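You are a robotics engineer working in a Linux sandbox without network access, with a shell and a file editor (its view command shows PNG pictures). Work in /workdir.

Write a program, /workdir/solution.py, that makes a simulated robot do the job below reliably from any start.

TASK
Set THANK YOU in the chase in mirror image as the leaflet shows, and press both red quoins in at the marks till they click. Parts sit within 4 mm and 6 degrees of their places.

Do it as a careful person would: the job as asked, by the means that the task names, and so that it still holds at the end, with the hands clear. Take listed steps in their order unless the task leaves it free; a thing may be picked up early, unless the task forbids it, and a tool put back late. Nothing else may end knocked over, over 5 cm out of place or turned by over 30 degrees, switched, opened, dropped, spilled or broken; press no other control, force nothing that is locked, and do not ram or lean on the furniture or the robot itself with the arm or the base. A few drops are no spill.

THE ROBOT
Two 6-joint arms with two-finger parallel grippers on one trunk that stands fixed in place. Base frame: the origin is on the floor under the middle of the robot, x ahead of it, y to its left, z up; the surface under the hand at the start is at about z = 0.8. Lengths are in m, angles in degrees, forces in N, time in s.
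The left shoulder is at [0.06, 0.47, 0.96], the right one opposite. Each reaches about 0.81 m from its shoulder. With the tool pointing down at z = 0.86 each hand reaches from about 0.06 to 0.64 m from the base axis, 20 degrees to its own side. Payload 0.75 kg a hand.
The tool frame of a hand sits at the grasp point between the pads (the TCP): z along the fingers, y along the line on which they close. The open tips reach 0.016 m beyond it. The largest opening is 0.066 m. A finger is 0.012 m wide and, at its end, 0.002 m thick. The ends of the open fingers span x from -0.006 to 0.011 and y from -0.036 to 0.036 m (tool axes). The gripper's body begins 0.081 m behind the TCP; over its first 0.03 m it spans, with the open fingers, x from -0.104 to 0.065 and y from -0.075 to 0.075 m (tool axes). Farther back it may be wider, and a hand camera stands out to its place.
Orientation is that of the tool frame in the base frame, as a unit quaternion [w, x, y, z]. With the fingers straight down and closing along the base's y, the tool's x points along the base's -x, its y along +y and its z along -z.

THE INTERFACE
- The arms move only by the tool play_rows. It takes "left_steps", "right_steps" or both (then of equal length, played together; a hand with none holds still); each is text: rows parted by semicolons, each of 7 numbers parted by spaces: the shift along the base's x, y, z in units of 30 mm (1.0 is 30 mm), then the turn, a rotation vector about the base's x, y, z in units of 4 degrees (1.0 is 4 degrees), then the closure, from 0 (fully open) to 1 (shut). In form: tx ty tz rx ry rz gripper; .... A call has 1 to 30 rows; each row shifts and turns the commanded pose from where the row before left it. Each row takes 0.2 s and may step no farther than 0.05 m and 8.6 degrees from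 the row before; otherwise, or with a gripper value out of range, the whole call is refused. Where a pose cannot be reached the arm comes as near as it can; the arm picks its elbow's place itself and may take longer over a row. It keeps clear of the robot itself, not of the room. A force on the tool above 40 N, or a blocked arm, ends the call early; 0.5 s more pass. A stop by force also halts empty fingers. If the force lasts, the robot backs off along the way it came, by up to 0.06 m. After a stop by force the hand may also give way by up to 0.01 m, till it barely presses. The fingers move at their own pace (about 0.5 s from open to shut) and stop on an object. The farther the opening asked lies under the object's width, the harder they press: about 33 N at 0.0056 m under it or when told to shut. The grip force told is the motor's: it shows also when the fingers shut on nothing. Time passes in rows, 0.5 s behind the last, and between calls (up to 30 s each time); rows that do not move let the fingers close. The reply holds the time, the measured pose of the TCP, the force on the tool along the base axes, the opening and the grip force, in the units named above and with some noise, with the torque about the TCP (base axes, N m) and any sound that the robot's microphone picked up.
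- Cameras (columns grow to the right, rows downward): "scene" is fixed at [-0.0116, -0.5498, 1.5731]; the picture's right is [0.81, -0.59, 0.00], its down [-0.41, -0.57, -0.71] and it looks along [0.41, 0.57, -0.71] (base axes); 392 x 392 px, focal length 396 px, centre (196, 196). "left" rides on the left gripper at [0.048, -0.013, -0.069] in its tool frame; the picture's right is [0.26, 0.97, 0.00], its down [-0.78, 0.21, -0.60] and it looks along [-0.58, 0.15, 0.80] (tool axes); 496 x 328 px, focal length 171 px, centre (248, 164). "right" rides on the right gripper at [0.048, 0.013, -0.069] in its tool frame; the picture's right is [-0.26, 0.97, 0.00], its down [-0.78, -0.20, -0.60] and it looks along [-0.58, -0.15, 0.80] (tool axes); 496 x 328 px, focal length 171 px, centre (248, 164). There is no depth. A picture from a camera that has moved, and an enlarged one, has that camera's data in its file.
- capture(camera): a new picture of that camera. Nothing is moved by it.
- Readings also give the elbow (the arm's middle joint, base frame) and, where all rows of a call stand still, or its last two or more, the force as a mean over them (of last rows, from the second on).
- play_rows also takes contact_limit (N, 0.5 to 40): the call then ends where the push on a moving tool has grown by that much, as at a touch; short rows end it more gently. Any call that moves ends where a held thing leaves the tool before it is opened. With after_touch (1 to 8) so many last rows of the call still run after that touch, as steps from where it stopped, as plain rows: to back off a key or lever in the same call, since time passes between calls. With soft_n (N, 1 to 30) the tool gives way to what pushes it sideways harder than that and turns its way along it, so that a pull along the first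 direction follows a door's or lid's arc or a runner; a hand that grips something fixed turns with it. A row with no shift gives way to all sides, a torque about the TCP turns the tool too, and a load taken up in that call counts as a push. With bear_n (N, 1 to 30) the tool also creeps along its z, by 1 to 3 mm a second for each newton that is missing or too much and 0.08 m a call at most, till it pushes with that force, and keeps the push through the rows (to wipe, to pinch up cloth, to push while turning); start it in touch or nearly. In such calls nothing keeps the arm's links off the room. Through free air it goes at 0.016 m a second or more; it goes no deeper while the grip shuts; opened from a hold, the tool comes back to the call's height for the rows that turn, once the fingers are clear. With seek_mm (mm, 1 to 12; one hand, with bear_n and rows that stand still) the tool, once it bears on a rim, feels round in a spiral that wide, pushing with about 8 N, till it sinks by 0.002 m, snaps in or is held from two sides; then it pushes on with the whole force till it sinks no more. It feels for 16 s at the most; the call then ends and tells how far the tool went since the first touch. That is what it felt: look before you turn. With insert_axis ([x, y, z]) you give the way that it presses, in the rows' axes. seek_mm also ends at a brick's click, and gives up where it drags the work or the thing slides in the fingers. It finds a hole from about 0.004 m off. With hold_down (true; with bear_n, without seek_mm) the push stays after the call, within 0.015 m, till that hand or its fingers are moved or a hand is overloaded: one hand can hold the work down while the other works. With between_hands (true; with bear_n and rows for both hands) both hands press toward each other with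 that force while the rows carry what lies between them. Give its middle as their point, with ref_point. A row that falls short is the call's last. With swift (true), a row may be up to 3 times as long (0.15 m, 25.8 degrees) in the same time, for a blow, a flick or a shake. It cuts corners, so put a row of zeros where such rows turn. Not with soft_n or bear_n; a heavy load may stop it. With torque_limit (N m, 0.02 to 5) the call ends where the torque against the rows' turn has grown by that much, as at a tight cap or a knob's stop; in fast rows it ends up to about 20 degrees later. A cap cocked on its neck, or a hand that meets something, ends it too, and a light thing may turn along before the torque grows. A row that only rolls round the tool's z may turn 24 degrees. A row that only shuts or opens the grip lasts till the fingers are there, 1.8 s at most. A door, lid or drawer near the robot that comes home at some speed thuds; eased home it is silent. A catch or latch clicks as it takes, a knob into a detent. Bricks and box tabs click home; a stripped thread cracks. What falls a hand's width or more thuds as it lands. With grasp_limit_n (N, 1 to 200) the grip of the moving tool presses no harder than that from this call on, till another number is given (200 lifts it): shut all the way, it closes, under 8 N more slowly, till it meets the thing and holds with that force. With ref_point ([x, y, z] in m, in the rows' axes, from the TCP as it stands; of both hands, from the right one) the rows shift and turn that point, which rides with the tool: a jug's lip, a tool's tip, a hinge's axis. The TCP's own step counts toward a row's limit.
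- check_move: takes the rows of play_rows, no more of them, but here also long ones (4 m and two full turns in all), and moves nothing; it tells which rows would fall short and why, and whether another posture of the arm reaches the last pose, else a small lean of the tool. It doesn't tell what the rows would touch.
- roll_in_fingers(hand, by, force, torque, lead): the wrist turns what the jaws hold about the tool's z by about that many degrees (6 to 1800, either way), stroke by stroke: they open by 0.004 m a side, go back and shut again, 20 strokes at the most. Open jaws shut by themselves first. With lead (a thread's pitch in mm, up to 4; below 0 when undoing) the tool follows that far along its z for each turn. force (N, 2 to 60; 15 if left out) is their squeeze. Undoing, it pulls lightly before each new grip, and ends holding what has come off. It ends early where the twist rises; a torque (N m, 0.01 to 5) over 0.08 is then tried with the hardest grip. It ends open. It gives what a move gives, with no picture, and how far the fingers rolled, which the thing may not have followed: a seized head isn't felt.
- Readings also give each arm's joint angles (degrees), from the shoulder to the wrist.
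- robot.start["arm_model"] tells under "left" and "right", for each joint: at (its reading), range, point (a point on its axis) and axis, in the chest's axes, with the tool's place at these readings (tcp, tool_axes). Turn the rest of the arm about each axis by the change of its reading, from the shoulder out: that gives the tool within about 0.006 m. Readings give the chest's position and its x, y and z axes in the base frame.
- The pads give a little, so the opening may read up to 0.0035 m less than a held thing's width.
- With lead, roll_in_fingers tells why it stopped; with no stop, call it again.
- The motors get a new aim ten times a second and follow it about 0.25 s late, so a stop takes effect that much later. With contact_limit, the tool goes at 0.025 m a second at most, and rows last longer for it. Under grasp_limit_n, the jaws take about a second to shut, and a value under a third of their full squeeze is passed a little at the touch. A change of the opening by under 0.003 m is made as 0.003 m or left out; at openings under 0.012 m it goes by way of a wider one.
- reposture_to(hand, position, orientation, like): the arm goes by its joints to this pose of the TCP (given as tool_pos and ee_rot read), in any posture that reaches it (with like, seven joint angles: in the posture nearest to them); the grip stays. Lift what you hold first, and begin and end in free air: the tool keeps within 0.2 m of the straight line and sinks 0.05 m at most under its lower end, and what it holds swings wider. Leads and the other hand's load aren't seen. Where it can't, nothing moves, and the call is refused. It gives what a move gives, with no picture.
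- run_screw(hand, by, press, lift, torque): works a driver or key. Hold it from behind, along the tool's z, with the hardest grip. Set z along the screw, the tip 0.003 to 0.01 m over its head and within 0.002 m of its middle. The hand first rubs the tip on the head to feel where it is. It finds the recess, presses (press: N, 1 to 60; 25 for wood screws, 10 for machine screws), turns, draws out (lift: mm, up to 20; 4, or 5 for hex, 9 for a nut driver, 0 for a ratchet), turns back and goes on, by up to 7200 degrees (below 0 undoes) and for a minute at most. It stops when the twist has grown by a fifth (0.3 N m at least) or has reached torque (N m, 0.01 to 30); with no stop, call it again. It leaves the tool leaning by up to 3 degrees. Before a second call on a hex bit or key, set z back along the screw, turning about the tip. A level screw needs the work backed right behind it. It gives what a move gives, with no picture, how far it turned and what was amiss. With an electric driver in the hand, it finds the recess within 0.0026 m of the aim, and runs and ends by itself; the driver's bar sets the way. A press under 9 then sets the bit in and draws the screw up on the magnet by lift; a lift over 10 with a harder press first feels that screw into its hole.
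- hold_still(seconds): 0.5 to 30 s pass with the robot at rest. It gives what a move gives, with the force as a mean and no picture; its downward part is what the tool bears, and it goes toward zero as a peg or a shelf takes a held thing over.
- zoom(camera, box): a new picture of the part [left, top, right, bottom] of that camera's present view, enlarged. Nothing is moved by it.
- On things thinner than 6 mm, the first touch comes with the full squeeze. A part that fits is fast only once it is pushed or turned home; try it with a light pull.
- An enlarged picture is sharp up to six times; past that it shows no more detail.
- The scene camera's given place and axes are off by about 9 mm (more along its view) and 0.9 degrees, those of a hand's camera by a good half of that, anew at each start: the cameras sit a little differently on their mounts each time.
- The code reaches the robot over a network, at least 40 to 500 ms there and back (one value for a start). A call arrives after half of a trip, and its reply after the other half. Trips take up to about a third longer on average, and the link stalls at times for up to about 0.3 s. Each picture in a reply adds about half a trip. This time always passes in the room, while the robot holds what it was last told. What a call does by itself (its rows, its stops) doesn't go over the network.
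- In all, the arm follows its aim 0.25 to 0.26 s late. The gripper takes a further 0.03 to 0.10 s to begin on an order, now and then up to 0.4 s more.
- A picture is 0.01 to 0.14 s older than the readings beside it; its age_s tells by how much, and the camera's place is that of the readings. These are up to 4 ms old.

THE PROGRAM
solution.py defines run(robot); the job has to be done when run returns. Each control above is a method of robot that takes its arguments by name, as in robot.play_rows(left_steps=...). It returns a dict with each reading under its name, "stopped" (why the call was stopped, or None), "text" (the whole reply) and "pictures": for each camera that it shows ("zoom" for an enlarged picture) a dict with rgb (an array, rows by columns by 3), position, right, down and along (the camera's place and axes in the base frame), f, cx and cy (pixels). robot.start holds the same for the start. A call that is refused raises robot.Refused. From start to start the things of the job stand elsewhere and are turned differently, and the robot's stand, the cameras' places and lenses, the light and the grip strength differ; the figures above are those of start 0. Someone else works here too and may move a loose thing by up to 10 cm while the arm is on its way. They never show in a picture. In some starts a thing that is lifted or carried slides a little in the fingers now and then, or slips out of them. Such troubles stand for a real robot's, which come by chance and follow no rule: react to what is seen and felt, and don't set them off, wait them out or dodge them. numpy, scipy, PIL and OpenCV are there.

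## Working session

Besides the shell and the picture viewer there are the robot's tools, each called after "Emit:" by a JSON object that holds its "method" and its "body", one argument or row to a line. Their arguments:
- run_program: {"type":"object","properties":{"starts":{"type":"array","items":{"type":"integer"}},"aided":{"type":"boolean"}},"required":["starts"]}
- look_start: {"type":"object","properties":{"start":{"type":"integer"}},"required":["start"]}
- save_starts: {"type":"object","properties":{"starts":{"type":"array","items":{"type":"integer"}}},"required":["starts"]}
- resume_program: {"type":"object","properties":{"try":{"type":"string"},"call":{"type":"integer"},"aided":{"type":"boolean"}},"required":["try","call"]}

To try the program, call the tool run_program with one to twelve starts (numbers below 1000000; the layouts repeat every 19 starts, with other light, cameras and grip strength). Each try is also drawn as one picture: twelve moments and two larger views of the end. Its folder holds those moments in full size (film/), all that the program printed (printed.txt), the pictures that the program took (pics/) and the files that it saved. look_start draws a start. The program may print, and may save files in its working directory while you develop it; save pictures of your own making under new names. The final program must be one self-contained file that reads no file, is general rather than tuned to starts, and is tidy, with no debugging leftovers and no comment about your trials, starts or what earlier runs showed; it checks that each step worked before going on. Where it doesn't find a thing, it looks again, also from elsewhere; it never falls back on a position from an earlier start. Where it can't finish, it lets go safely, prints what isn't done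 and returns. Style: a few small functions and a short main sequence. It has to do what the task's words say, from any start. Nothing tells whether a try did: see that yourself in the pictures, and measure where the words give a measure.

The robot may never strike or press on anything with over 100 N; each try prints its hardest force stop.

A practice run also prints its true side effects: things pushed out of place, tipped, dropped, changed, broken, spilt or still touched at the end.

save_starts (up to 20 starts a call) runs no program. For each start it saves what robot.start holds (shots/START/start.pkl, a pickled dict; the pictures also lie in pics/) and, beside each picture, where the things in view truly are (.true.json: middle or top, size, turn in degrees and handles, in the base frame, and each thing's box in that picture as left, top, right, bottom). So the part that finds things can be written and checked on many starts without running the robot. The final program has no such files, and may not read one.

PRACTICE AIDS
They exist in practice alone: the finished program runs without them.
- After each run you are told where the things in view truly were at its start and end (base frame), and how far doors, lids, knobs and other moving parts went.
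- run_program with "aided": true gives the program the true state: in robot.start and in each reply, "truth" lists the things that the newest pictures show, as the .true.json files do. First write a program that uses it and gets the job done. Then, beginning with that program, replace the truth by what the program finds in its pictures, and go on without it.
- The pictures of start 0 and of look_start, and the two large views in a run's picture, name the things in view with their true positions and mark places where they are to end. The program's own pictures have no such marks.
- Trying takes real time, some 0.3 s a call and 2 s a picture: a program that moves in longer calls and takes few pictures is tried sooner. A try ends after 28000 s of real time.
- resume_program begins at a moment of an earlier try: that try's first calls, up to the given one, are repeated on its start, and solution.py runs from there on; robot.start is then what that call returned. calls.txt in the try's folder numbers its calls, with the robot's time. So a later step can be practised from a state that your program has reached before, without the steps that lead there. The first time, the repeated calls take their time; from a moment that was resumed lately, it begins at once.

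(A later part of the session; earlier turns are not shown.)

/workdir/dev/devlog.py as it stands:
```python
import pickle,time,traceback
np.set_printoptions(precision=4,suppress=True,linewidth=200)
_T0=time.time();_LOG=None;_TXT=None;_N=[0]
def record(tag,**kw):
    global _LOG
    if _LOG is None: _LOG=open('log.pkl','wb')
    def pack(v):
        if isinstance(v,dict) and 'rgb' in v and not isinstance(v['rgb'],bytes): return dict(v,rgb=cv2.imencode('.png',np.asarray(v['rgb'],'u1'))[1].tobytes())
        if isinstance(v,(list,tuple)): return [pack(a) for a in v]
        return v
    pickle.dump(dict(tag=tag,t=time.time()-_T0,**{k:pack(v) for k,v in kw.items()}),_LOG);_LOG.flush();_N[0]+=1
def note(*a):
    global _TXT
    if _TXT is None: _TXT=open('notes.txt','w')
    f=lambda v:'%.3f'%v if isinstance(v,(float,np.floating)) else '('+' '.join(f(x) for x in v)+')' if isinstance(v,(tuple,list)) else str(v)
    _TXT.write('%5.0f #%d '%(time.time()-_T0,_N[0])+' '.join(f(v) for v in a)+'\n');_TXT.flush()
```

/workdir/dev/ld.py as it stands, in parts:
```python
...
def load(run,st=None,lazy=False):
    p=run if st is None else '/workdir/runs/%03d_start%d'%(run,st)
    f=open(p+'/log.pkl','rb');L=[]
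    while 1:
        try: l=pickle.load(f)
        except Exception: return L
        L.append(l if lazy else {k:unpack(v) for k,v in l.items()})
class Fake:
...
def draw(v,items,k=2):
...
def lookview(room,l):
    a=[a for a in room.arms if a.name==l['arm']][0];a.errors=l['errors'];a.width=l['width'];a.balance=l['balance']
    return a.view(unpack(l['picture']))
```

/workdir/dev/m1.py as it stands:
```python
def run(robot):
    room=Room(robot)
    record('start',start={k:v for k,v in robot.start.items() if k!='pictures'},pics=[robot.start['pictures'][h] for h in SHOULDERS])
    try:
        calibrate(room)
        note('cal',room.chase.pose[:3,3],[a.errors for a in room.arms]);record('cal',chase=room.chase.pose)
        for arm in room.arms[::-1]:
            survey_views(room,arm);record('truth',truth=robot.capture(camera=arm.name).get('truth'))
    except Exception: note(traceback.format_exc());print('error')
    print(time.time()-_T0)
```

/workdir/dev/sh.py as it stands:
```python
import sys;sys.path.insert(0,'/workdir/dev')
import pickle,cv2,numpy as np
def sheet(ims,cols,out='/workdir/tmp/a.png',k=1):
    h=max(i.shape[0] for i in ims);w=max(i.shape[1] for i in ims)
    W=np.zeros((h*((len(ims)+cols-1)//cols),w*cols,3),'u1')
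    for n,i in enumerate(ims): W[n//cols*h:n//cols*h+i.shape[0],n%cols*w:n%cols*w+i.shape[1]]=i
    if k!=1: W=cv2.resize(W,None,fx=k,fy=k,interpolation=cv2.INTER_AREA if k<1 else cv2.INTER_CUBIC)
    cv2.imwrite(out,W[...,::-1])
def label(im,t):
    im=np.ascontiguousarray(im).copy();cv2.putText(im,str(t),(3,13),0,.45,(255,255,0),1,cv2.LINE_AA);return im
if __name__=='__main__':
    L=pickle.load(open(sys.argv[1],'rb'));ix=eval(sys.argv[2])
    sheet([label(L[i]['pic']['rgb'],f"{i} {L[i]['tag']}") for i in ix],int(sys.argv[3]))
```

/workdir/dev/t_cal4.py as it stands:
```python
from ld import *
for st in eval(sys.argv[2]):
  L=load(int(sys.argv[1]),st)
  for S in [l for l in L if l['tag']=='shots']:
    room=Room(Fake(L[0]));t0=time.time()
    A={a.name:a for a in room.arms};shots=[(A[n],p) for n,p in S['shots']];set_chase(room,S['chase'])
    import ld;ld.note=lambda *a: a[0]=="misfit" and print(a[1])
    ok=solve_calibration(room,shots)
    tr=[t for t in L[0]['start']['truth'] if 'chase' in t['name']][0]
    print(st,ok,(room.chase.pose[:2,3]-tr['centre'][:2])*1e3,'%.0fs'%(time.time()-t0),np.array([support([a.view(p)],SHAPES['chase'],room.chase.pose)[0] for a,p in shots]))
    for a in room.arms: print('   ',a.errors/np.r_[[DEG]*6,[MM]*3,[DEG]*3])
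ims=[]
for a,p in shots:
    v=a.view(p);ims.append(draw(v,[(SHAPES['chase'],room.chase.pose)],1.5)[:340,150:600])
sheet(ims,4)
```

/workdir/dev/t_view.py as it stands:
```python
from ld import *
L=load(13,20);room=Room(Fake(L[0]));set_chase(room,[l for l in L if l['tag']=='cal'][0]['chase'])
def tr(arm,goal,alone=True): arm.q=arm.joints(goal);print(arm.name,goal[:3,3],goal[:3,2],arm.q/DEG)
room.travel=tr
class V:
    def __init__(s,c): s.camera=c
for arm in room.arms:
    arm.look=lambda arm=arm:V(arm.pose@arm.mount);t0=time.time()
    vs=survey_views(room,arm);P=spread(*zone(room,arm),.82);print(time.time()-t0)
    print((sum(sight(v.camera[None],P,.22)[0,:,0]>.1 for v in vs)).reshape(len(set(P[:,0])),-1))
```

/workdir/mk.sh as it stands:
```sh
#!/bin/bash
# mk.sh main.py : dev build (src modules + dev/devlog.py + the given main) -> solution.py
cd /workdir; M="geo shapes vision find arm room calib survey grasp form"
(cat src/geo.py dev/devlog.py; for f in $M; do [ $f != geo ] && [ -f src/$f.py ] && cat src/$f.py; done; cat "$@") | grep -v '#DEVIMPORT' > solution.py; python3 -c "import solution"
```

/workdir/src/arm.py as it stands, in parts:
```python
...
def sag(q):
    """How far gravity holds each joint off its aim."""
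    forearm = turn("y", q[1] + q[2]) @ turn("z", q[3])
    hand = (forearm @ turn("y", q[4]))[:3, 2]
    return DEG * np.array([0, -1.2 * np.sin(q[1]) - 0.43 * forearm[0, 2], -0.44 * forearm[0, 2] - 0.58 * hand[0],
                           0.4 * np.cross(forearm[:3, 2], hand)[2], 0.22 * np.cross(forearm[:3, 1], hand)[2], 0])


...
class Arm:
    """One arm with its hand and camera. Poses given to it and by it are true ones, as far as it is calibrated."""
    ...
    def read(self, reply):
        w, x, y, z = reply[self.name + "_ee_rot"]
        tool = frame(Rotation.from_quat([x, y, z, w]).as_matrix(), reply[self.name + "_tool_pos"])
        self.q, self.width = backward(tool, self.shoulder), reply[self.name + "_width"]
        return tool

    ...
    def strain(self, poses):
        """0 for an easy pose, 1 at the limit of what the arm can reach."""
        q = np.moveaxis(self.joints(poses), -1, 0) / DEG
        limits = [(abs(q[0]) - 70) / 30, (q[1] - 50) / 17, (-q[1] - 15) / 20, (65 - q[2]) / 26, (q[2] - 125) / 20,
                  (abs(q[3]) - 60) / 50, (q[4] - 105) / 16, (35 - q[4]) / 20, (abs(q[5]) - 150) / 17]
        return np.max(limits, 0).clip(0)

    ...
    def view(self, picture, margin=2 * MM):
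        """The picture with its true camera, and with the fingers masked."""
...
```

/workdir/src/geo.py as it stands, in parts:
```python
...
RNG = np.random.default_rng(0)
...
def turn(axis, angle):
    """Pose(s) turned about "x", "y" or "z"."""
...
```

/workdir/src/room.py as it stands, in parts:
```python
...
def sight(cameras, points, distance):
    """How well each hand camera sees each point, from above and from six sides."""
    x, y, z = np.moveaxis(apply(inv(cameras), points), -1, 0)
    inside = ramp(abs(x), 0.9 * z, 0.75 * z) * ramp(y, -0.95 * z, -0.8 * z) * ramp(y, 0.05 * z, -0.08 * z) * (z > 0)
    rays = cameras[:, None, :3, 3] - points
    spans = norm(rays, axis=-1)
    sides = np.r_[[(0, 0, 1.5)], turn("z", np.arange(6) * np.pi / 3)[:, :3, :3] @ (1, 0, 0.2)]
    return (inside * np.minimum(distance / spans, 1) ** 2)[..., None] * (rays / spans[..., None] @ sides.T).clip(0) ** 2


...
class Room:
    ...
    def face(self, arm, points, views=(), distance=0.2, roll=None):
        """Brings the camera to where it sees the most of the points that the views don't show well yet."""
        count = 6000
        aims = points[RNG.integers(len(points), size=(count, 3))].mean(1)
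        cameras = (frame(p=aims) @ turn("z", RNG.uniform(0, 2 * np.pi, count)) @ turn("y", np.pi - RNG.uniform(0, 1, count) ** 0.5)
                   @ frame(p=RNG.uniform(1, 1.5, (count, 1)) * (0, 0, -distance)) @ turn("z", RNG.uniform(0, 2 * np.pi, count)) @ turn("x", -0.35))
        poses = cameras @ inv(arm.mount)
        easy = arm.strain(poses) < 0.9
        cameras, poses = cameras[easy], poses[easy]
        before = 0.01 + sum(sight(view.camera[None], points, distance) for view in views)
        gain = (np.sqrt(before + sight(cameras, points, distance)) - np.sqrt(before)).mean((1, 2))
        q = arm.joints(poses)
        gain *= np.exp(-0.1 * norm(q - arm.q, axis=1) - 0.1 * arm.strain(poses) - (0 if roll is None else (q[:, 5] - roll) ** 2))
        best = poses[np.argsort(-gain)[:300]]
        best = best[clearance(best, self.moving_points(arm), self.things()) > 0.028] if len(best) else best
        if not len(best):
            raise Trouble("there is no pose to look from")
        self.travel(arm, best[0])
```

```bash
cd /workdir && python3 - <<'EOF'
s=open('src/room.py').read()
s=s.replace('np.pi - RNG.uniform(0, 1, count) ** 0.5)','np.pi - RNG.uniform(0, 0.7, count))')
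s=s.replace('''    sides = np.r_[[(0, 0, 1.5)], turn("z", np.arange(6) * np.pi / 3)[:, :3, :3] @ (1, 0, 0.2)]
    return (inside * np.minimum(distance / spans, 1) ** 2)[..., None] * (rays / spans[..., None] @ sides.T).clip(0) ** 2
''','''    sides = turn("z", np.arange(6) * np.pi / 3)[:, :3, :3] @ (0.8, 0, 0.6)
    return (inside * np.minimum(distance / spans, 1) ** 3)[..., None] * (rays / spans[..., None] @ sides.T).clip(0) ** 3
''').replace('from above and from six sides','from each of six sides')
s=s.replace('''        before = 0.01 + sum(sight(view.camera[None], points, distance) for view in views)
        gain = (np.sqrt(before + sight(cameras, points, distance)) - np.sqrt(before)).mean((1, 2))
''','''        before = 0.15 + sum((sight(view.camera[None], points, distance) for view in views), np.zeros((1, 1, 1)))
        gain = (np.log1p(sight(cameras, points, distance) / before) / before.mean(2, keepdims=True)).mean((1, 2))
''').replace('-0.1 * norm(q - arm.q, axis=1) - 0.1 * arm.strain(poses)','-0.05 * norm(q - arm.q, axis=1) - 0.1 * arm.strain(poses)')
s=s.replace('RNG.integers(len(points), size=(count, 3))','RNG.integers(len(points), size=(count, 2))')
open('src/room.py','w').write(s)
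EOF
python3 dev/t_view.py
```

```text
left [ 0.48  0.27  0.95] [ 0.16  0.33 -0.93] [-34.08  24.29  79.78  22.00  79.90 -84.45]
left [ 0.44  0.12  0.97] [ 0.31  0.13 -0.94] [ -50.17   28.44   67.79   19.18   78.27 -119.19]
left [ 0.46  0.49  0.97] [ 0.13 -0.11 -0.99] [  6.93   4.90 102.29  -7.91  66.33 -60.12]
left [ 0.50  0.44  0.94] [-0.07 -0.78 -0.62] [ 15.04  29.24  85.20 -47.28  89.55 -32.64]
left [ 0.55  0.56  0.97] [ 0.02 -0.13 -0.99] [ 13.81  30.04  64.98  -7.58  85.47 143.33]
left [ 0.33  0.24  0.97] [ 0.23  0.10 -0.97] [-47.47  -1.24 110.75  14.84  66.31 -38.30]
left [ 0.62  0.28  0.96] [ 0.33 -0.21 -0.92] [ -16.64   33.88   61.68   -6.70   62.40 -154.78]
left [ 0.59  0.43  0.98] [ 0.20 -0.15 -0.97] [  -0.75   27.31   67.26   -8.94   74.10 -150.13]
0.7593767642974854
[[ 0  0  1  1  1  1  1  1  0  1  1  2  1]
 [ 1  1  1  1  1  1  2  2  1  1  1  2  2]
 [ 1  1  1  0  1  2  2  2  2  1  2  2  2]
 [ 1  0  0  0  0  2  2  1  2  1  2  2  1]
 [ 0  0  0  0  1  1  1  1  0  0  1  1  1]
 [ 0  1  0  0  1  1  1  2  1  1  1  1  1]
 [ 0  1  1  1  1  1  1  1  1  1  2  2  1]
 [ 0  1  1  1  1  2  1  1  1  1  1  2  2]
 [ 0  1  1  1  1  1  2  1  1  1  1  1  0]
 [ 0  0  0  1  1  1  1  0  0  0  0  0  0]
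 [ 0  0  0  0  0  0  0  0  0  0  0  0  0]]
right [ 0.42 -0.21  0.95] [ 0.34 -0.16 -0.93] [ 45.21  13.84  96.12 -22.92  64.11  54.18]
right [ 0.44 -0.52  0.94] [ 0.11  0.66 -0.74] [-27.15  16.07 103.21  40.35  79.15  13.77]
right [ 0.53 -0.37  0.94] [-0.19  0.77 -0.61] [-6.48 36.81 72.10 48.13 93.33 58.51]
right [ 0.37 -0.09  0.96] [ 0.44 -0.44 -0.78] [ 64.30  36.20  63.23 -36.19  94.02 -20.42]
right [ 0.59 -0.39  0.96] [ 0.17 -0.43 -0.89] [  19.01   35.80   61.04  -27.70   82.81 -107.18]
right [ 0.38 -0.32  0.97] [-0.07 -0.29 -0.95] [ 31.82   9.42  97.83 -12.34  85.39  10.84]
0.4614746570587158
[[ 1  1  1  2  1  2  2  2  1  2  1  1  1]
 [ 1  1  1  1  0  2  2  1  1  1  0  0  0]
 [ 1  1  1  1  0  1  1  1  1  1  0  0  0]
 [ 1  1  1  0  0  1  1  1  1  0  0  0  0]
 [ 1  1  1  0  0  1  1  1  1  0  0  0  0]
 [ 1  1  1  1  0  1  1  1  0  0  0  0  0]
 [ 1  1  1  1  0  1  1  0  0  0  0  0  0]
 [ 1  1  1  1  1  0  0  0  0  0  0  0  0]
 [ 0  0  0  1  1  0  0  0  0  0  0  0  0]
 [ 0  0  0  0  0  0  0  0  0  0  0  0  0]]
```

```bash
cd /workdir && ./mk.sh dev/m1.py
```

```text
(no output)
```

Emit:
{"method": "run_program", "body": {
  "starts": [38,39,40,41,42,43,44,45,46,47,48,49],
  "aided": true
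}}

```text
start 38: the program ran to its end; ended at 206 s after 92 calls; force stops 0; side effects: none; picture: runs/014_start38/film.png
truly, at the start (base frame, m): printing chase middle [0.43, 0.12, 0.809], turned -90.0 degrees; letter t block middle [0.522, 0.422, 0.82], turned 91.0 degrees; letter a block middle [0.313, 0.475, 0.816], turned 52.0 degrees; letter n block middle [0.373, 0.239, 0.816], turned 85.0 degrees; letter k block middle [0.316, 0.579, 0.816], turned 28.0 degrees; heart block middle [0.541, 0.363, 0.817], turned 140.0 degrees; letter y block middle [0.342, 0.295, 0.82], turned -149.0 degrees; letter o block middle [0.458, 0.265, 0.82], turned -172.0 degrees; letter u block middle [0.382, 0.421, 0.82], turned 28.0 degrees; heart block middle [0.312, 0.383, 0.815], turned 171.0 degrees; long side stick middle [0.358, -0.02, 0.809], turned -164.0 degrees; long side stick middle [0.435, -0.253, 0.817], turned 5.0 degrees; diamond border middle [0.298, -0.233, 0.806], turned -94.0 degrees; diamond border middle [0.471, -0.327, 0.82], turned -172.0 degrees; pale spacer stick middle [0.422, -0.094, 0.817], turned 5.0 degrees; pale spacer stick middle [0.515, -0.07, 0.817], turned -85.0 degrees
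truly, at the end (base frame, m): printing chase middle [0.43, 0.12, 0.809], turned -90.0 degrees; letter t block middle [0.522, 0.422, 0.82], turned 91.0 degrees; letter h block middle [0.519, 0.536, 0.82], turned 59.0 degrees; letter a block middle [0.313, 0.475, 0.816], turned 52.0 degrees; letter n block middle [0.373, 0.239, 0.816], turned 85.0 degrees; letter k block middle [0.316, 0.579, 0.816], turned 28.0 degrees; heart block middle [0.541, 0.363, 0.817], turned 140.0 degrees; letter y block middle [0.342, 0.295, 0.82], turned -149.0 degrees; letter o block middle [0.458, 0.265, 0.82], turned -172.0 degrees; letter u block middle [0.382, 0.421, 0.82], turned 28.0 degrees; heart block middle [0.312, 0.383, 0.815], turned 171.0 degrees; long side stick middle [0.358, -0.02, 0.809], turned -164.0 degrees; long side stick middle [0.435, -0.253, 0.817], turned 5.0 degrees; diamond border middle [0.298, -0.233, 0.806], turned -94.0 degrees; diamond border middle [0.471, -0.327, 0.82], turned -172.0 degrees; pale spacer stick middle [0.422, -0.094, 0.817], turned 5.0 degrees
276.2349319458008

start 39: the program ran to its end; ended at 125 s after 62 calls; force stops 0; side effects: none; picture: runs/014_start39/film.png
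truly, at the start (base frame, m): printing chase middle [0.507, 0.004, 0.809], turned -87.0 degrees; letter t block middle [0.587, 0.295, 0.82], turned -91.0 degrees; letter a block middle [0.421, 0.171, 0.818], turned 104.0 degrees; letter n block middle [0.537, 0.203, 0.82], turned 160.0 degrees; heart block middle [0.487, 0.199, 0.82], turned -84.0 degrees; letter y block middle [0.646, 0.182, 0.816], turned -163.0 degrees; letter o block middle [0.555, 0.141, 0.817], turned 19.0 degrees; letter u block middle [0.539, 0.368, 0.82], turned 26.0 degrees; heart block middle [0.422, 0.243, 0.818], turned 64.0 degrees; long side stick middle [0.53, -0.13, 0.817], turned 0.0 degrees; long side stick middle [0.53, -0.33, 0.817], turned 0.0 degrees; diamond border middle [0.53, -0.21, 0.82], turned 0.0 degrees; diamond border middle [0.463, -0.426, 0.82], turned 27.0 degrees; pale spacer stick middle [0.472, -0.182, 0.817], turned 179.0 degrees; pale spacer stick middle [0.53, -0.29, 0.817], turned 0.0 degrees; pale spacer stick middle [0.53, -0.37, 0.817], turned 0.0 degrees
truly, at the end (base frame, m): printing chase middle [0.507, 0.004, 0.809], turned -87.0 degrees; letter t block middle [0.587, 0.295, 0.82], turned -91.0 degrees; letter h block middle [0.511, 0.458, 0.82], turned -155.0 degrees; letter a block middle [0.421, 0.171, 0.818], turned 104.0 degrees; letter n block middle [0.537, 0.203, 0.82], turned 160.0 degrees; letter k block middle [0.431, 0.312, 0.82], turned -104.0 degrees; heart block middle [0.487, 0.199, 0.82], turned -84.0 degrees; letter y block middle [0.646, 0.182, 0.816], turned -163.0 degrees; letter o block middle [0.555, 0.141, 0.817], turned 19.0 degrees; letter u block middle [0.539, 0.368, 0.82], turned 26.0 degrees; heart block middle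 [0.422, 0.243, 0.818], turned 64.0 degrees; long side stick middle [0.53, -0.13, 0.817], turned 0.0 degrees; long side stick middle [0.53, -0.33, 0.817], turned 0.0 degrees; diamond border middle [0.53, -0.21, 0.82], turned 0.0 degrees; diamond border middle [0.463, -0.426, 0.82], turned 27.0 degrees; pale spacer stick middle [0.472, -0.182, 0.817], turned 179.0 degrees
160.67520594596863

start 40: the program ran to its end; ended at 129 s after 61 calls; force stops 0; side effects: none; picture: runs/014_start40/film.png
truly, at the start (base frame, m): printing chase middle [0.411, 0.066, 0.809], turned -90.0 degrees; letter t block middle [0.386, 0.275, 0.82], turned 92.0 degrees; letter h block middle [0.361, 0.519, 0.82], turned 21.0 degrees; letter a block middle [0.546, 0.522, 0.815], turned 15.0 degrees; letter n block middle [0.375, 0.214, 0.82], turned 6.0 degrees; letter k block middle [0.438, 0.448, 0.82], turned 6.0 degrees; heart block middle [0.42, 0.527, 0.818], turned 4.0 degrees; letter y block middle [0.315, 0.196, 0.816], turned -18.0 degrees; letter o block middle [0.544, 0.402, 0.817], turned 130.0 degrees; letter u block middle [0.503, 0.467, 0.82], turned 71.0 degrees; heart block middle [0.437, 0.222, 0.82], turned -145.0 degrees; long side stick middle [0.43, -0.112, 0.817], turned -3.0 degrees; long side stick middle [0.42, -0.312, 0.817], turned -3.0 degrees; diamond border middle [0.426, -0.192, 0.82], turned -3.0 degrees; diamond border middle [0.415, -0.392, 0.82], turned -3.0 degrees; pale spacer stick middle [0.328, -0.148, 0.817], turned 86.0 degrees
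truly, at the end (base frame, m): printing chase middle [0.411, 0.066, 0.809], turned -90.0 degrees; letter t block middle [0.386, 0.275, 0.82], turned 92.0 degrees; letter h block middle [0.361, 0.519, 0.82], turned 21.0 degrees; letter a block middle [0.546, 0.522, 0.815], turned 15.0 degrees; letter n block middle [0.375, 0.214, 0.82], turned 6.0 degrees; letter k block middle [0.438, 0.448, 0.82], turned 6.0 degrees; heart block middle [0.42, 0.527, 0.818], turned 4.0 degrees; letter y block middle [0.315, 0.196, 0.816], turned -18.0 degrees; letter o block middle [0.544, 0.402, 0.817], turned 130.0 degrees; letter u block middle [0.503, 0.467, 0.82], turned 71.0 degrees; heart block middle [0.437, 0.222, 0.82], turned -145.0 degrees; long side stick middle [0.43, -0.112, 0.817], turned -3.0 degrees; long side stick middle [0.42, -0.312, 0.817], turned -3.0 degrees; diamond border middle [0.426, -0.192, 0.82], turned -3.0 degrees; diamond border middle [0.415, -0.392, 0.82], turned -3.0 degrees; pale spacer stick middle [0.328, -0.148, 0.817], turned 86.0 degrees
171.60164332389832

start 41: the program ran to its end; ended at 146 s after 63 calls; force stops 0; side effects: none; picture: runs/014_start41/film.png
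truly, at the start (base frame, m): printing chase middle [0.388, 0.067, 0.809], turned -91.0 degrees; letter t block middle [0.496, 0.455, 0.819], turned 169.0 degrees; letter h block middle [0.497, 0.394, 0.816], turned 160.0 degrees; letter a block middle [0.378, 0.533, 0.817], turned 58.0 degrees; letter n block middle [0.456, 0.512, 0.82], turned -19.0 degrees; letter k block middle [0.455, 0.336, 0.82], turned -139.0 degrees; heart block middle [0.324, 0.219, 0.82], turned -119.0 degrees; letter y block middle [0.266, 0.328, 0.817], turned -71.0 degrees; letter o block middle [0.38, 0.292, 0.82], turned -64.0 degrees; letter u block middle [0.377, 0.377, 0.82], turned 77.0 degrees; heart block middle [0.358, 0.474, 0.82], turned -75.0 degrees; long side stick middle [0.283, -0.144, 0.817], turned -92.0 degrees; long side stick middle [0.367, -0.274, 0.817], turned -5.0 degrees; diamond border middle [0.377, -0.154, 0.82], turned -5.0 degrees; diamond border middle [0.36, -0.353, 0.82], turned -5.0 degrees; pale spacer stick middle [0.38, -0.114, 0.817], turned -5.0 degrees
truly, at the end (base frame, m): printing chase middle [0.388, 0.067, 0.809], turned -91.0 degrees; letter t block middle [0.496, 0.455, 0.819], turned 169.0 degrees; letter h block middle [0.497, 0.394, 0.816], turned 160.0 degrees; letter a block middle [0.378, 0.533, 0.817], turned 58.0 degrees; letter n block middle [0.456, 0.512, 0.82], turned -19.0 degrees; letter k block middle [0.455, 0.336, 0.82], turned -139.0 degrees; heart block middle [0.324, 0.219, 0.82], turned -119.0 degrees; letter y block middle [0.266, 0.328, 0.817], turned -71.0 degrees; letter o block middle [0.38, 0.292, 0.82], turned -64.0 degrees; letter u block middle [0.377, 0.377, 0.82], turned 77.0 degrees; heart block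 middle [0.358, 0.474, 0.82], turned -75.0 degrees; long side stick middle [0.283, -0.144, 0.817], turned -92.0 degrees; long side stick middle [0.367, -0.274, 0.817], turned -5.0 degrees; diamond border middle [0.377, -0.154, 0.82], turned -5.0 degrees; diamond border middle [0.36, -0.353, 0.82], turned -5.0 degrees; pale spacer stick middle [0.38, -0.114, 0.817], turned -5.0 degrees
186.9255268573761

start 42: the program ran to its end; ended at 128 s after 62 calls; force stops 0; side effects: none; picture: runs/014_start42/film.png
truly, at the start (base frame, m): printing chase middle [0.543, 0.021, 0.809], turned -179.0 degrees; letter t block middle [0.597, 0.395, 0.82], turned -151.0 degrees; letter h block middle [0.631, 0.299, 0.82], turned 60.0 degrees; letter a block middle [0.526, 0.268, 0.82], turned -163.0 degrees; letter n block middle [0.54, 0.416, 0.82], turned 157.0 degrees; letter k block middle [0.677, 0.21, 0.82], turned 97.0 degrees; heart block middle [0.481, 0.359, 0.82], turned -131.0 degrees; letter y block middle [0.696, 0.155, 0.816], turned 80.0 degrees; letter o block middle [0.471, 0.212, 0.818], turned -72.0 degrees; letter u block middle [0.453, 0.275, 0.813], turned 8.0 degrees; heart block middle [0.566, 0.478, 0.817], turned 9.0 degrees; long side stick middle [0.58, -0.13, 0.817], turned 0.0 degrees; long side stick middle [0.608, -0.329, 0.817], turned 179.0 degrees; diamond border middle [0.459, -0.219, 0.806], turned 86.0 degrees; diamond border middle [0.58, -0.41, 0.82], turned 0.0 degrees; pale spacer stick middle [0.58, -0.17, 0.817], turned 0.0 degrees
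truly, at the end (base frame, m): printing chase middle [0.543, 0.021, 0.809], turned -179.0 degrees; letter t block middle [0.597, 0.395, 0.82], turned -151.0 degrees; letter a block middle [0.526, 0.268, 0.82], turned -163.0 degrees; letter n block middle [0.54, 0.416, 0.82], turned 157.0 degrees; letter k block middle [0.677, 0.21, 0.82], turned 97.0 degrees; heart block middle [0.481, 0.359, 0.82], turned -131.0 degrees; letter y block middle [0.696, 0.155, 0.816], turned 80.0 degrees; letter o block middle [0.471, 0.212, 0.818], turned -72.0 degrees; heart block middle [0.566, 0.478, 0.817], turned 9.0 degrees; long side stick middle [0.58, -0.13, 0.817], turned 0.0 degrees; long side stick middle [0.608, -0.329, 0.817], turned 179.0 degrees; diamond border middle [0.459, -0.219, 0.806], turned 86.0 degrees; diamond border middle [0.58, -0.41, 0.82], turned 0.0 degrees; pale spacer stick middle [0.58, -0.17, 0.817], turned 0.0 degrees; pale spacer stick middle [0.58, -0.29, 0.817], turned 0.0 degrees; pale spacer stick middle [0.618, -0.477, 0.809], turned -154.0 degrees
168.89049911499023

start 43: the program ran to its end; ended at 141 s after 62 calls; force stops 0; side effects: none; picture: runs/014_start43/film.png
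truly, at the start (base frame, m): printing chase middle [0.417, 0.099, 0.809], turned -89.0 degrees; letter t block middle [0.46, 0.526, 0.82], turned 8.0 degrees; letter h block middle [0.421, 0.458, 0.82], turned -82.0 degrees; letter a block middle [0.379, 0.523, 0.82], turned -127.0 degrees; letter n block middle [0.471, 0.382, 0.82], turned -164.0 degrees; letter k block middle [0.476, 0.328, 0.82], turned -15.0 degrees; heart block middle [0.3, 0.504, 0.813], turned 86.0 degrees; letter y block middle [0.329, 0.347, 0.82], turned 135.0 degrees; letter o block middle [0.421, 0.579, 0.817], turned -13.0 degrees; letter u block middle [0.377, 0.599, 0.813], turned -107.0 degrees; heart block middle [0.353, 0.238, 0.816], turned -48.0 degrees; long side stick middle [0.427, -0.041, 0.817], turned -1.0 degrees; long side stick middle [0.424, -0.241, 0.817], turned -1.0 degrees; diamond border middle [0.303, -0.156, 0.806], turned -85.0 degrees; diamond border middle [0.391, -0.31, 0.82], turned 175.0 degrees; pale spacer stick middle [0.416, -0.126, 0.817], turned 48.0 degrees
truly, at the end (base frame, m): printing chase middle [0.417, 0.099, 0.809], turned -89.0 degrees; letter t block middle [0.46, 0.526, 0.82], turned 8.0 degrees; letter h block middle [0.421, 0.458, 0.82], turned -82.0 degrees; letter a block middle [0.379, 0.523, 0.82], turned -127.0 degrees; letter n block middle [0.471, 0.382, 0.82], turned -164.0 degrees; letter k block middle [0.476, 0.328, 0.82], turned -15.0 degrees; heart block middle [0.3, 0.504, 0.813], turned 86.0 degrees; letter y block middle [0.329, 0.347, 0.82], turned 135.0 degrees; letter o block middle [0.421, 0.579, 0.817], turned -13.0 degrees; letter u block middle [0.377, 0.599, 0.813], turned -107.0 degrees; heart block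 middle [0.353, 0.238, 0.816], turned -48.0 degrees; long side stick middle [0.427, -0.041, 0.817], turned -1.0 degrees; long side stick middle [0.424, -0.241, 0.817], turned -1.0 degrees; diamond border middle [0.303, -0.156, 0.806], turned -85.0 degrees; diamond border middle [0.391, -0.31, 0.82], turned 175.0 degrees; pale spacer stick middle [0.416, -0.126, 0.817], turned 48.0 degrees
182.20903301239014

start 44: the program ran to its end; ended at 125 s after 61 calls; force stops 0; side effects: none; picture: runs/014_start44/film.png
truly, at the start (base frame, m): printing chase middle [0.475, 0.171, 0.809], turned 89.0 degrees; letter t block middle [0.471, 0.446, 0.82], turned -86.0 degrees; letter h block middle [0.5, 0.549, 0.82], turned -133.0 degrees; letter a block middle [0.596, 0.46, 0.817], turned -162.0 degrees; letter n block middle [0.42, 0.376, 0.82], turned -97.0 degrees; letter k block middle [0.439, 0.517, 0.82], turned -133.0 degrees; heart block middle [0.467, 0.634, 0.816], turned -136.0 degrees; letter y block middle [0.532, 0.456, 0.82], turned 135.0 degrees; letter o block middle [0.472, 0.324, 0.82], turned 178.0 degrees; letter u block middle [0.595, 0.515, 0.817], turned -136.0 degrees; heart block middle [0.412, 0.419, 0.82], turned -90.0 degrees; long side stick middle [0.47, 0.014, 0.817], turned -3.0 degrees; long side stick middle [0.461, -0.186, 0.817], turned -3.0 degrees; diamond border middle [0.466, -0.066, 0.82], turned -3.0 degrees; diamond border middle [0.565, -0.096, 0.82], turned -88.0 degrees; pale spacer stick middle [0.447, -0.025, 0.817], turned -173.0 degrees
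truly, at the end (base frame, m): printing chase middle [0.475, 0.171, 0.809], turned 89.0 degrees; letter t block middle [0.471, 0.446, 0.82], turned -86.0 degrees; letter h block middle [0.5, 0.549, 0.82], turned -133.0 degrees; letter a block middle [0.596, 0.46, 0.817], turned -162.0 degrees; letter n block middle [0.42, 0.376, 0.82], turned -97.0 degrees; letter k block middle [0.439, 0.517, 0.82], turned -133.0 degrees; heart block middle [0.467, 0.634, 0.816], turned -136.0 degrees; letter y block middle [0.532, 0.456, 0.82], turned 135.0 degrees; letter o block middle [0.472, 0.324, 0.82], turned 178.0 degrees; letter u block middle [0.595, 0.515, 0.817], turned -136.0 degrees; heart block middle [0.412, 0.419, 0.82], turned -90.0 degrees; long side stick middle [0.47, 0.014, 0.817], turned -3.0 degrees; diamond border middle [0.466, -0.066, 0.82], turned -3.0 degrees; diamond border middle [0.565, -0.096, 0.82], turned -88.0 degrees; pale spacer stick middle [0.447, -0.025, 0.817], turned -173.0 degrees; pale spacer stick middle [0.463, -0.146, 0.817], turned -3.0 degrees
176.5990264415741

start 45: the program ran to its end; ended at 135 s after 63 calls; force stops 0; side effects: none; picture: runs/014_start45/film.png
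truly, at the start (base frame, m): printing chase middle [0.534, 0.01, 0.809], turned -89.0 degrees; letter t block middle [0.509, 0.244, 0.82], turned 8.0 degrees; letter h block middle [0.445, 0.4, 0.82], turned -27.0 degrees; letter a block middle [0.623, 0.335, 0.82], turned -118.0 degrees; letter n block middle [0.43, 0.263, 0.82], turned -74.0 degrees; letter k block middle [0.527, 0.429, 0.82], turned -90.0 degrees; heart block middle [0.45, 0.145, 0.817], turned -156.0 degrees; letter y block middle [0.645, 0.19, 0.815], turned -7.0 degrees; letter o block middle [0.53, 0.179, 0.82], turned -156.0 degrees; letter u block middle [0.529, 0.32, 0.82], turned -45.0 degrees; heart block middle [0.529, 0.473, 0.82], turned -1.0 degrees; long side stick middle [0.522, -0.127, 0.817], turned 2.0 degrees; long side stick middle [0.527, -0.327, 0.817], turned 2.0 degrees; diamond border middle [0.524, -0.207, 0.82], turned 2.0 degrees; diamond border middle [0.529, -0.407, 0.82], turned 2.0 degrees; pale spacer stick middle [0.641, -0.227, 0.809], turned -92.0 degrees
truly, at the end (base frame, m): printing chase middle [0.534, 0.01, 0.809], turned -89.0 degrees; letter t block middle [0.509, 0.244, 0.82], turned 8.0 degrees; letter h block middle [0.445, 0.4, 0.82], turned -27.0 degrees; letter a block middle [0.623, 0.335, 0.82], turned -118.0 degrees; letter n block middle [0.43, 0.263, 0.82], turned -74.0 degrees; letter k block middle [0.527, 0.429, 0.82], turned -90.0 degrees; heart block middle [0.45, 0.145, 0.817], turned -156.0 degrees; letter y block middle [0.645, 0.19, 0.815], turned -7.0 degrees; letter o block middle [0.53, 0.179, 0.82], turned -156.0 degrees; letter u block middle [0.529, 0.32, 0.82], turned -45.0 degrees; heart block middle [0.529, 0.473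, 0.82], turned -1.0 degrees; long side stick middle [0.522, -0.127, 0.817], turned 2.0 degrees; long side stick middle [0.527, -0.327, 0.817], turned 2.0 degrees; diamond border middle [0.524, -0.207, 0.82], turned 2.0 degrees; diamond border middle [0.529, -0.407, 0.82], turned 2.0 degrees; pale spacer stick middle [0.641, -0.227, 0.809], turned -92.0 degrees
182.7687804698944

start 46: the program ran to its end; ended at 134 s after 62 calls; force stops 0; side effects: none; picture: runs/014_start46/film.png
truly, at the start (base frame, m): printing chase middle [0.458, 0.015, 0.809], turned 174.0 degrees; letter t block middle [0.574, 0.292, 0.82], turned -40.0 degrees; letter h block middle [0.409, 0.198, 0.82], turned -3.0 degrees; letter a block middle [0.461, 0.274, 0.82], turned -19.0 degrees; letter n block middle [0.473, 0.459, 0.82], turned -24.0 degrees; letter k block middle [0.488, 0.348, 0.82], turned -94.0 degrees; heart block middle [0.509, 0.226, 0.82], turned -6.0 degrees; letter y block middle [0.4, 0.325, 0.82], turned 129.0 degrees; letter o block middle [0.505, 0.158, 0.819], turned -147.0 degrees; letter u block middle [0.609, 0.453, 0.814], turned 78.0 degrees; heart block middle [0.614, 0.239, 0.813], turned 14.0 degrees; long side stick middle [0.48, -0.13, 0.817], turned 0.0 degrees; long side stick middle [0.48, -0.33, 0.817], turned 0.0 degrees; diamond border middle [0.369, -0.309, 0.812], turned -91.0 degrees; diamond border middle [0.447, -0.446, 0.816], turned 164.0 degrees; pale spacer stick middle [0.42, -0.163, 0.817], turned -2.0 degrees
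truly, at the end (base frame, m): printing chase middle [0.458, 0.015, 0.809], turned 174.0 degrees; letter t block middle [0.574, 0.292, 0.82], turned -40.0 degrees; letter h block middle [0.409, 0.198, 0.82], turned -3.0 degrees; letter a block middle [0.461, 0.274, 0.82], turned -19.0 degrees; letter n block middle [0.473, 0.459, 0.82], turned -24.0 degrees; letter k block middle [0.488, 0.348, 0.82], turned -94.0 degrees; heart block middle [0.509, 0.226, 0.82], turned -6.0 degrees; letter y block middle [0.4, 0.325, 0.82], turned 129.0 degrees; letter o block middle [0.505, 0.158, 0.819], turned -147.0 degrees; letter u block middle [0.609, 0.453, 0.814], turned 78.0 degrees; heart block middle [0.614, 0.239, 0.813], turned 14.0 degrees; long side stick middle [0.48, -0.13, 0.817], turned 0.0 degrees; long side stick middle [0.48, -0.33, 0.817], turned 0.0 degrees; diamond border middle [0.369, -0.309, 0.812], turned -91.0 degrees; diamond border middle [0.447, -0.446, 0.816], turned 164.0 degrees; pale spacer stick middle [0.42, -0.163, 0.817], turned -2.0 degrees
179.3397240638733

start 47: the program ran to its end; ended at 138 s after 62 calls; force stops 0; side effects: none; picture: runs/014_start47/film.png
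truly, at the start (base frame, m): printing chase middle [0.401, 0.016, 0.809], turned -94.0 degrees; letter t block middle [0.407, 0.246, 0.82], turned 1.0 degrees; letter h block middle [0.321, 0.154, 0.817], turned -117.0 degrees; letter a block middle [0.519, 0.366, 0.82], turned 0.0 degrees; letter n block middle [0.312, 0.478, 0.816], turned 172.0 degrees; letter k block middle [0.499, 0.442, 0.82], turned -45.0 degrees; heart block middle [0.401, 0.369, 0.82], turned 104.0 degrees; letter y block middle [0.324, 0.361, 0.82], turned -84.0 degrees; letter o block middle [0.321, 0.242, 0.82], turned -42.0 degrees; letter u block middle [0.405, 0.186, 0.82], turned 38.0 degrees; heart block middle [0.35, 0.309, 0.82], turned -76.0 degrees; long side stick middle [0.432, -0.144, 0.817], turned -30.0 degrees; long side stick middle [0.43, -0.33, 0.817], turned 0.0 degrees; diamond border middle [0.43, -0.21, 0.82], turned 0.0 degrees; diamond border middle [0.469, -0.405, 0.82], turned -9.0 degrees; pale spacer stick middle [0.313, -0.184, 0.805], turned 93.0 degrees
truly, at the end (base frame, m): printing chase middle [0.401, 0.016, 0.809], turned -94.0 degrees; letter t block middle [0.407, 0.246, 0.82], turned 1.0 degrees; letter h block middle [0.321, 0.154, 0.817], turned -117.0 degrees; letter a block middle [0.519, 0.366, 0.82], turned 0.0 degrees; letter n block middle [0.312, 0.478, 0.816], turned 172.0 degrees; letter k block middle [0.499, 0.442, 0.82], turned -45.0 degrees; heart block middle [0.401, 0.369, 0.82], turned 104.0 degrees; letter y block middle [0.324, 0.361, 0.82], turned -84.0 degrees; letter o block middle [0.321, 0.242, 0.82], turned -42.0 degrees; letter u block middle [0.405, 0.186, 0.82], turned 38.0 degrees; heart block middle [0.35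, 0.309, 0.82], turned -76.0 degrees; long side stick middle [0.432, -0.144, 0.817], turned -30.0 degrees; long side stick middle [0.43, -0.33, 0.817], turned 0.0 degrees; diamond border middle [0.43, -0.21, 0.82], turned 0.0 degrees; diamond border middle [0.469, -0.405, 0.82], turned -9.0 degrees; pale spacer stick middle [0.313, -0.184, 0.805], turned 93.0 degrees
184.9582142829895

start 48: the program ran to its end; ended at 217 s after 90 calls; force stops 0; side effects: none; picture: runs/014_start48/film.png
truly, at the start (base frame, m): printing chase middle [0.406, 0.025, 0.809], turned -89.0 degrees; letter t block middle [0.388, 0.478, 0.817], turned -9.0 degrees; letter h block middle [0.385, 0.408, 0.82], turned 54.0 degrees; letter a block middle [0.442, 0.456, 0.82], turned -7.0 degrees; letter n block middle [0.33, 0.156, 0.82], turned 24.0 degrees; letter k block middle [0.326, 0.483, 0.816], turned 126.0 degrees; heart block middle [0.524, 0.241, 0.82], turned 43.0 degrees; letter y block middle [0.349, 0.319, 0.82], turned -14.0 degrees; letter o block middle [0.443, 0.208, 0.82], turned 5.0 degrees; letter u block middle [0.48, 0.336, 0.82], turned 117.0 degrees; heart block middle [0.365, 0.239, 0.82], turned 143.0 degrees; long side stick middle [0.424, -0.143, 0.817], turned 1.0 degrees; long side stick middle [0.426, -0.342, 0.817], turned 1.0 degrees; diamond border middle [0.425, -0.223, 0.82], turned 1.0 degrees; diamond border middle [0.427, -0.422, 0.82], turned 1.0 degrees; pale spacer stick middle [0.424, -0.183, 0.817], turned 1.0 degrees
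truly, at the end (base frame, m): printing chase middle [0.406, 0.025, 0.809], turned -89.0 degrees; letter t block middle [0.388, 0.478, 0.817], turned -9.0 degrees; letter h block middle [0.385, 0.408, 0.82], turned 54.0 degrees; letter a block middle [0.442, 0.456, 0.82], turned -7.0 degrees; letter n block middle [0.33, 0.156, 0.82], turned 24.0 degrees; letter k block middle [0.326, 0.483, 0.816], turned 126.0 degrees; heart block middle [0.524, 0.241, 0.82], turned 43.0 degrees; letter y block middle [0.349, 0.319, 0.82], turned -14.0 degrees; letter o block middle [0.443, 0.208, 0.82], turned 5.0 degrees; letter u block middle [0.48, 0.336, 0.82], turned 117.0 degrees; heart block middle [0.365, 0.239, 0.82], turned 143.0 degrees; long side stick middle [0.424, -0.143, 0.817], turned 1.0 degrees; long side stick middle [0.426, -0.342, 0.817], turned 1.0 degrees; diamond border middle [0.425, -0.223, 0.82], turned 1.0 degrees; diamond border middle [0.427, -0.422, 0.82], turned 1.0 degrees; pale spacer stick middle [0.424, -0.183, 0.817], turned 1.0 degrees
error
285.70702624320984

start 49: the program ran to its end; ended at 135 s after 63 calls; force stops 0; side effects: none; picture: runs/014_start49/film.png
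truly, at the start (base frame, m): printing chase middle [0.489, 0.119, 0.809], turned -89.0 degrees; letter t block middle [0.524, 0.336, 0.82], turned 128.0 degrees; letter h block middle [0.444, 0.562, 0.82], turned 61.0 degrees; letter a block middle [0.649, 0.435, 0.815], turned 177.0 degrees; letter n block middle [0.416, 0.256, 0.816], turned -174.0 degrees; letter k block middle [0.641, 0.522, 0.819], turned 18.0 degrees; heart block middle [0.457, 0.354, 0.82], turned -66.0 degrees; letter y block middle [0.43, 0.464, 0.82], turned -160.0 degrees; letter o block middle [0.545, 0.24, 0.817], turned 4.0 degrees; letter u block middle [0.485, 0.424, 0.82], turned -150.0 degrees; heart block middle [0.539, 0.422, 0.82], turned 95.0 degrees; long side stick middle [0.53, -0.03, 0.817], turned 0.0 degrees; long side stick middle [0.595, -0.32, 0.817], turned -112.0 degrees; diamond border middle [0.486, -0.108, 0.82], turned -173.0 degrees; diamond border middle [0.507, -0.316, 0.82], turned -78.0 degrees; pale spacer stick middle [0.53, -0.07, 0.817], turned 0.0 degrees
truly, at the end (base frame, m): printing chase middle [0.489, 0.119, 0.809], turned -89.0 degrees; letter t block middle [0.524, 0.336, 0.82], turned 128.0 degrees; letter h block middle [0.444, 0.562, 0.82], turned 61.0 degrees; letter a block middle [0.649, 0.435, 0.815], turned 177.0 degrees; letter n block middle [0.416, 0.256, 0.816], turned -174.0 degrees; letter k block middle [0.641, 0.522, 0.819], turned 18.0 degrees; heart block middle [0.457, 0.354, 0.82], turned -66.0 degrees; letter y block middle [0.43, 0.464, 0.82], turned -160.0 degrees; letter o block middle [0.545, 0.24, 0.817], turned 4.0 degrees; letter u block middle [0.485, 0.424, 0.82], turned -150.0 degrees; heart block middle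 [0.539, 0.422, 0.82], turned 95.0 degrees; long side stick middle [0.53, -0.03, 0.817], turned 0.0 degrees; long side stick middle [0.595, -0.32, 0.817], turned -112.0 degrees; diamond border middle [0.486, -0.108, 0.82], turned -173.0 degrees; diamond border middle [0.507, -0.316, 0.82], turned -78.0 degrees; pale spacer stick middle [0.53, -0.07, 0.817], turned 0.0 degrees
186.96434712409973
```

```bash
cd /workdir && grep -h -E "misfit|Trouble|stopped" runs/014_start38/notes.txt runs/014_start48/notes.txt | cut -c1-200; grep -c stopped runs/014*/notes.txt | tr '\n' ' '; python3 dev/t_sag.py | tail -14 | cut -c1-150;  python3 dev/t_cal4.py 14 [48] | cut -c1-150
```

```text
   88 #17 misfit [0.7316 0.5823 0.5549 0.3999 0.9604 0.4943 3.07   0.8535 0.8408 0.9091 0.7003 0.5768 7.7825 1.0682]
   90 #17 misfit [0.7388 0.6568 0.5533 0.3842 0.9063 0.395  1.8003 0.8897 0.8503 0.9141 0.6424 0.7374 7.8088 0.9691]
  189 #33 misfit [0.4752 0.6006 1.0413 0.591  0.5149 0.3004 1.1508 0.9908 0.5143 0.8109 0.529  0.8805 0.5451 0.5075]
  189 #33 misfit [0.4773 0.6088 1.074  0.5735 0.5257 0.3105 0.4967 0.9329 0.432  0.8286 0.5344 0.9236 0.5428 0.4822]
   93 #17 misfit [1.1067 1.5221 1.4343 0.7587 1.3011 2.1709 0.8298 0.4898 0.4118 0.5846 0.5717 0.6076 4.2154 0.5775]
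   94 #17 misfit [1.1235 1.5021 1.3963 0.7676 1.2701 2.0995 0.8435 0.5143 0.4077 0.5846 0.5505 0.5595 4.2573 0.5757]
  189 #33 misfit [1.4632 0.8347 0.7744 0.7505 1.2331 0.8876 0.6523 0.6219 0.6005 0.8873 2.5285 0.6866 6.4873 0.938 ]
  190 #33 misfit [1.4166 0.8425 0.8015 0.8042 1.2489 0.8936 0.6387 0.6724 0.6261 0.7712 1.0726 0.7124 6.3872 0.9609]
  285 #49 misfit [0.9948 0.6227 1.306  0.9884 1.3972 1.4272 0.7869 0.6988 1.3441 0.5847 1.0006 1.0708 4.8449 0.7787]
  286 #49 misfit [1.0332 0.6617 1.2873 0.9883 1.4158 1.4592 0.812  0.6581 1.1999 0.5459 0.8398 0.927  4.8153 0.8024]
    raise Trouble("the cameras could not be calibrated")
<run_path>.Trouble: the cameras could not be calibrated
runs/014_start38/notes.txt:0 runs/014_start39/notes.txt:0 runs/014_start40/notes.txt:0 runs/014_start41/notes.txt:0 runs/014_start42/notes.txt:0 runs/014_start43/notes.txt:0 runs/014_start44/notes.txt:0 runs/014_start45/notes.txt:0 runs/014_start46/notes.txt:0 runs/014_start47/notes.txt:0 runs/014_start48/notes.txt:0 runs/014_start49/notes.txt:0 [ 1.19  1.53  0.75  0.84  3.79  1.10  0.85  0.51  0.38  0.59  0.57  0.58  0.10  0.59]
[ 1.00  1.53  0.91  0.81  0.96  0.94  0.84  0.51  0.39  0.61  0.57  0.57  0.14  0.58]
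48 True [ 4.74 -2.18] 9s [ 0.62  0.60  0.63  0.61  0.58  0.64  0.67  0.69  0.64  0.69  0.69  0.63]
    [  1.52  -0.63   0.40  -3.76  -0.83   1.19  -3.45   0.09 -12.77   0.10  -0.33  -0.21]
    [-0.33 -0.46  0.48  0.00 -1.17  0.84 -0.69 -1.89 -0.39 -0.26  0.13 -0.13]
[ 1.42  0.98  0.61  0.86  0.95  0.91  0.65  0.62  0.61  0.87  2.62  0.68  0.28  0.95]
[ 1.38  1.01  0.63  0.83  0.95  0.91  0.63  0.65  0.62  0.78  1.08  0.70  0.27  0.98]
48 True [ 6.95 -1.85] 9s [ 0.60  0.65  0.67  0.58  0.63  0.60  0.66  0.64  0.60  0.60  0.58  0.66]
    [  1.55  -0.39  -0.04  -3.57  -0.61   1.35  -3.67   0.17 -12.87   0.20  -0.27  -0.20]
    [-0.47 -0.36  0.27 -0.04 -1.20  0.69 -0.55 -2.14 -0.45 -0.22  0.09 -0.25]
[ 1.29  0.48  1.67  0.64  0.59  0.58  0.79  0.59  1.18  0.47  0.83  0.86  0.38  0.81]
[ 1.29  0.48  1.65  0.65  0.57  0.59  0.80  0.58  1.15  0.45  0.82  0.75  0.38  0.78]
48 True [ 6.01 -2.65] 9s [ 0.61  0.70  0.59  0.66  0.65  0.64  0.64  0.63  0.68  0.60  0.58  0.63]
    [  1.49  -0.44   0.06  -3.61  -0.68   1.30  -3.45   0.62 -12.91   0.28  -0.28  -0.18]
    [-0.50 -0.38  0.32  0.03 -1.08  0.90 -1.00 -1.98 -0.65 -0.27  0.22 -0.20]Traceback (most recent call last):
  File "/workdir/dev/t_sag.py", line 13, in <module>
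    if l['tag']=='move' and not l['touch']: rows.append((l['q'],l.get('aim',l['goal']+l['sag'])-l['q'],l['step'],p,l['arm']))
                                                                                      ~^^^^^^^
KeyError: 'sag'
```

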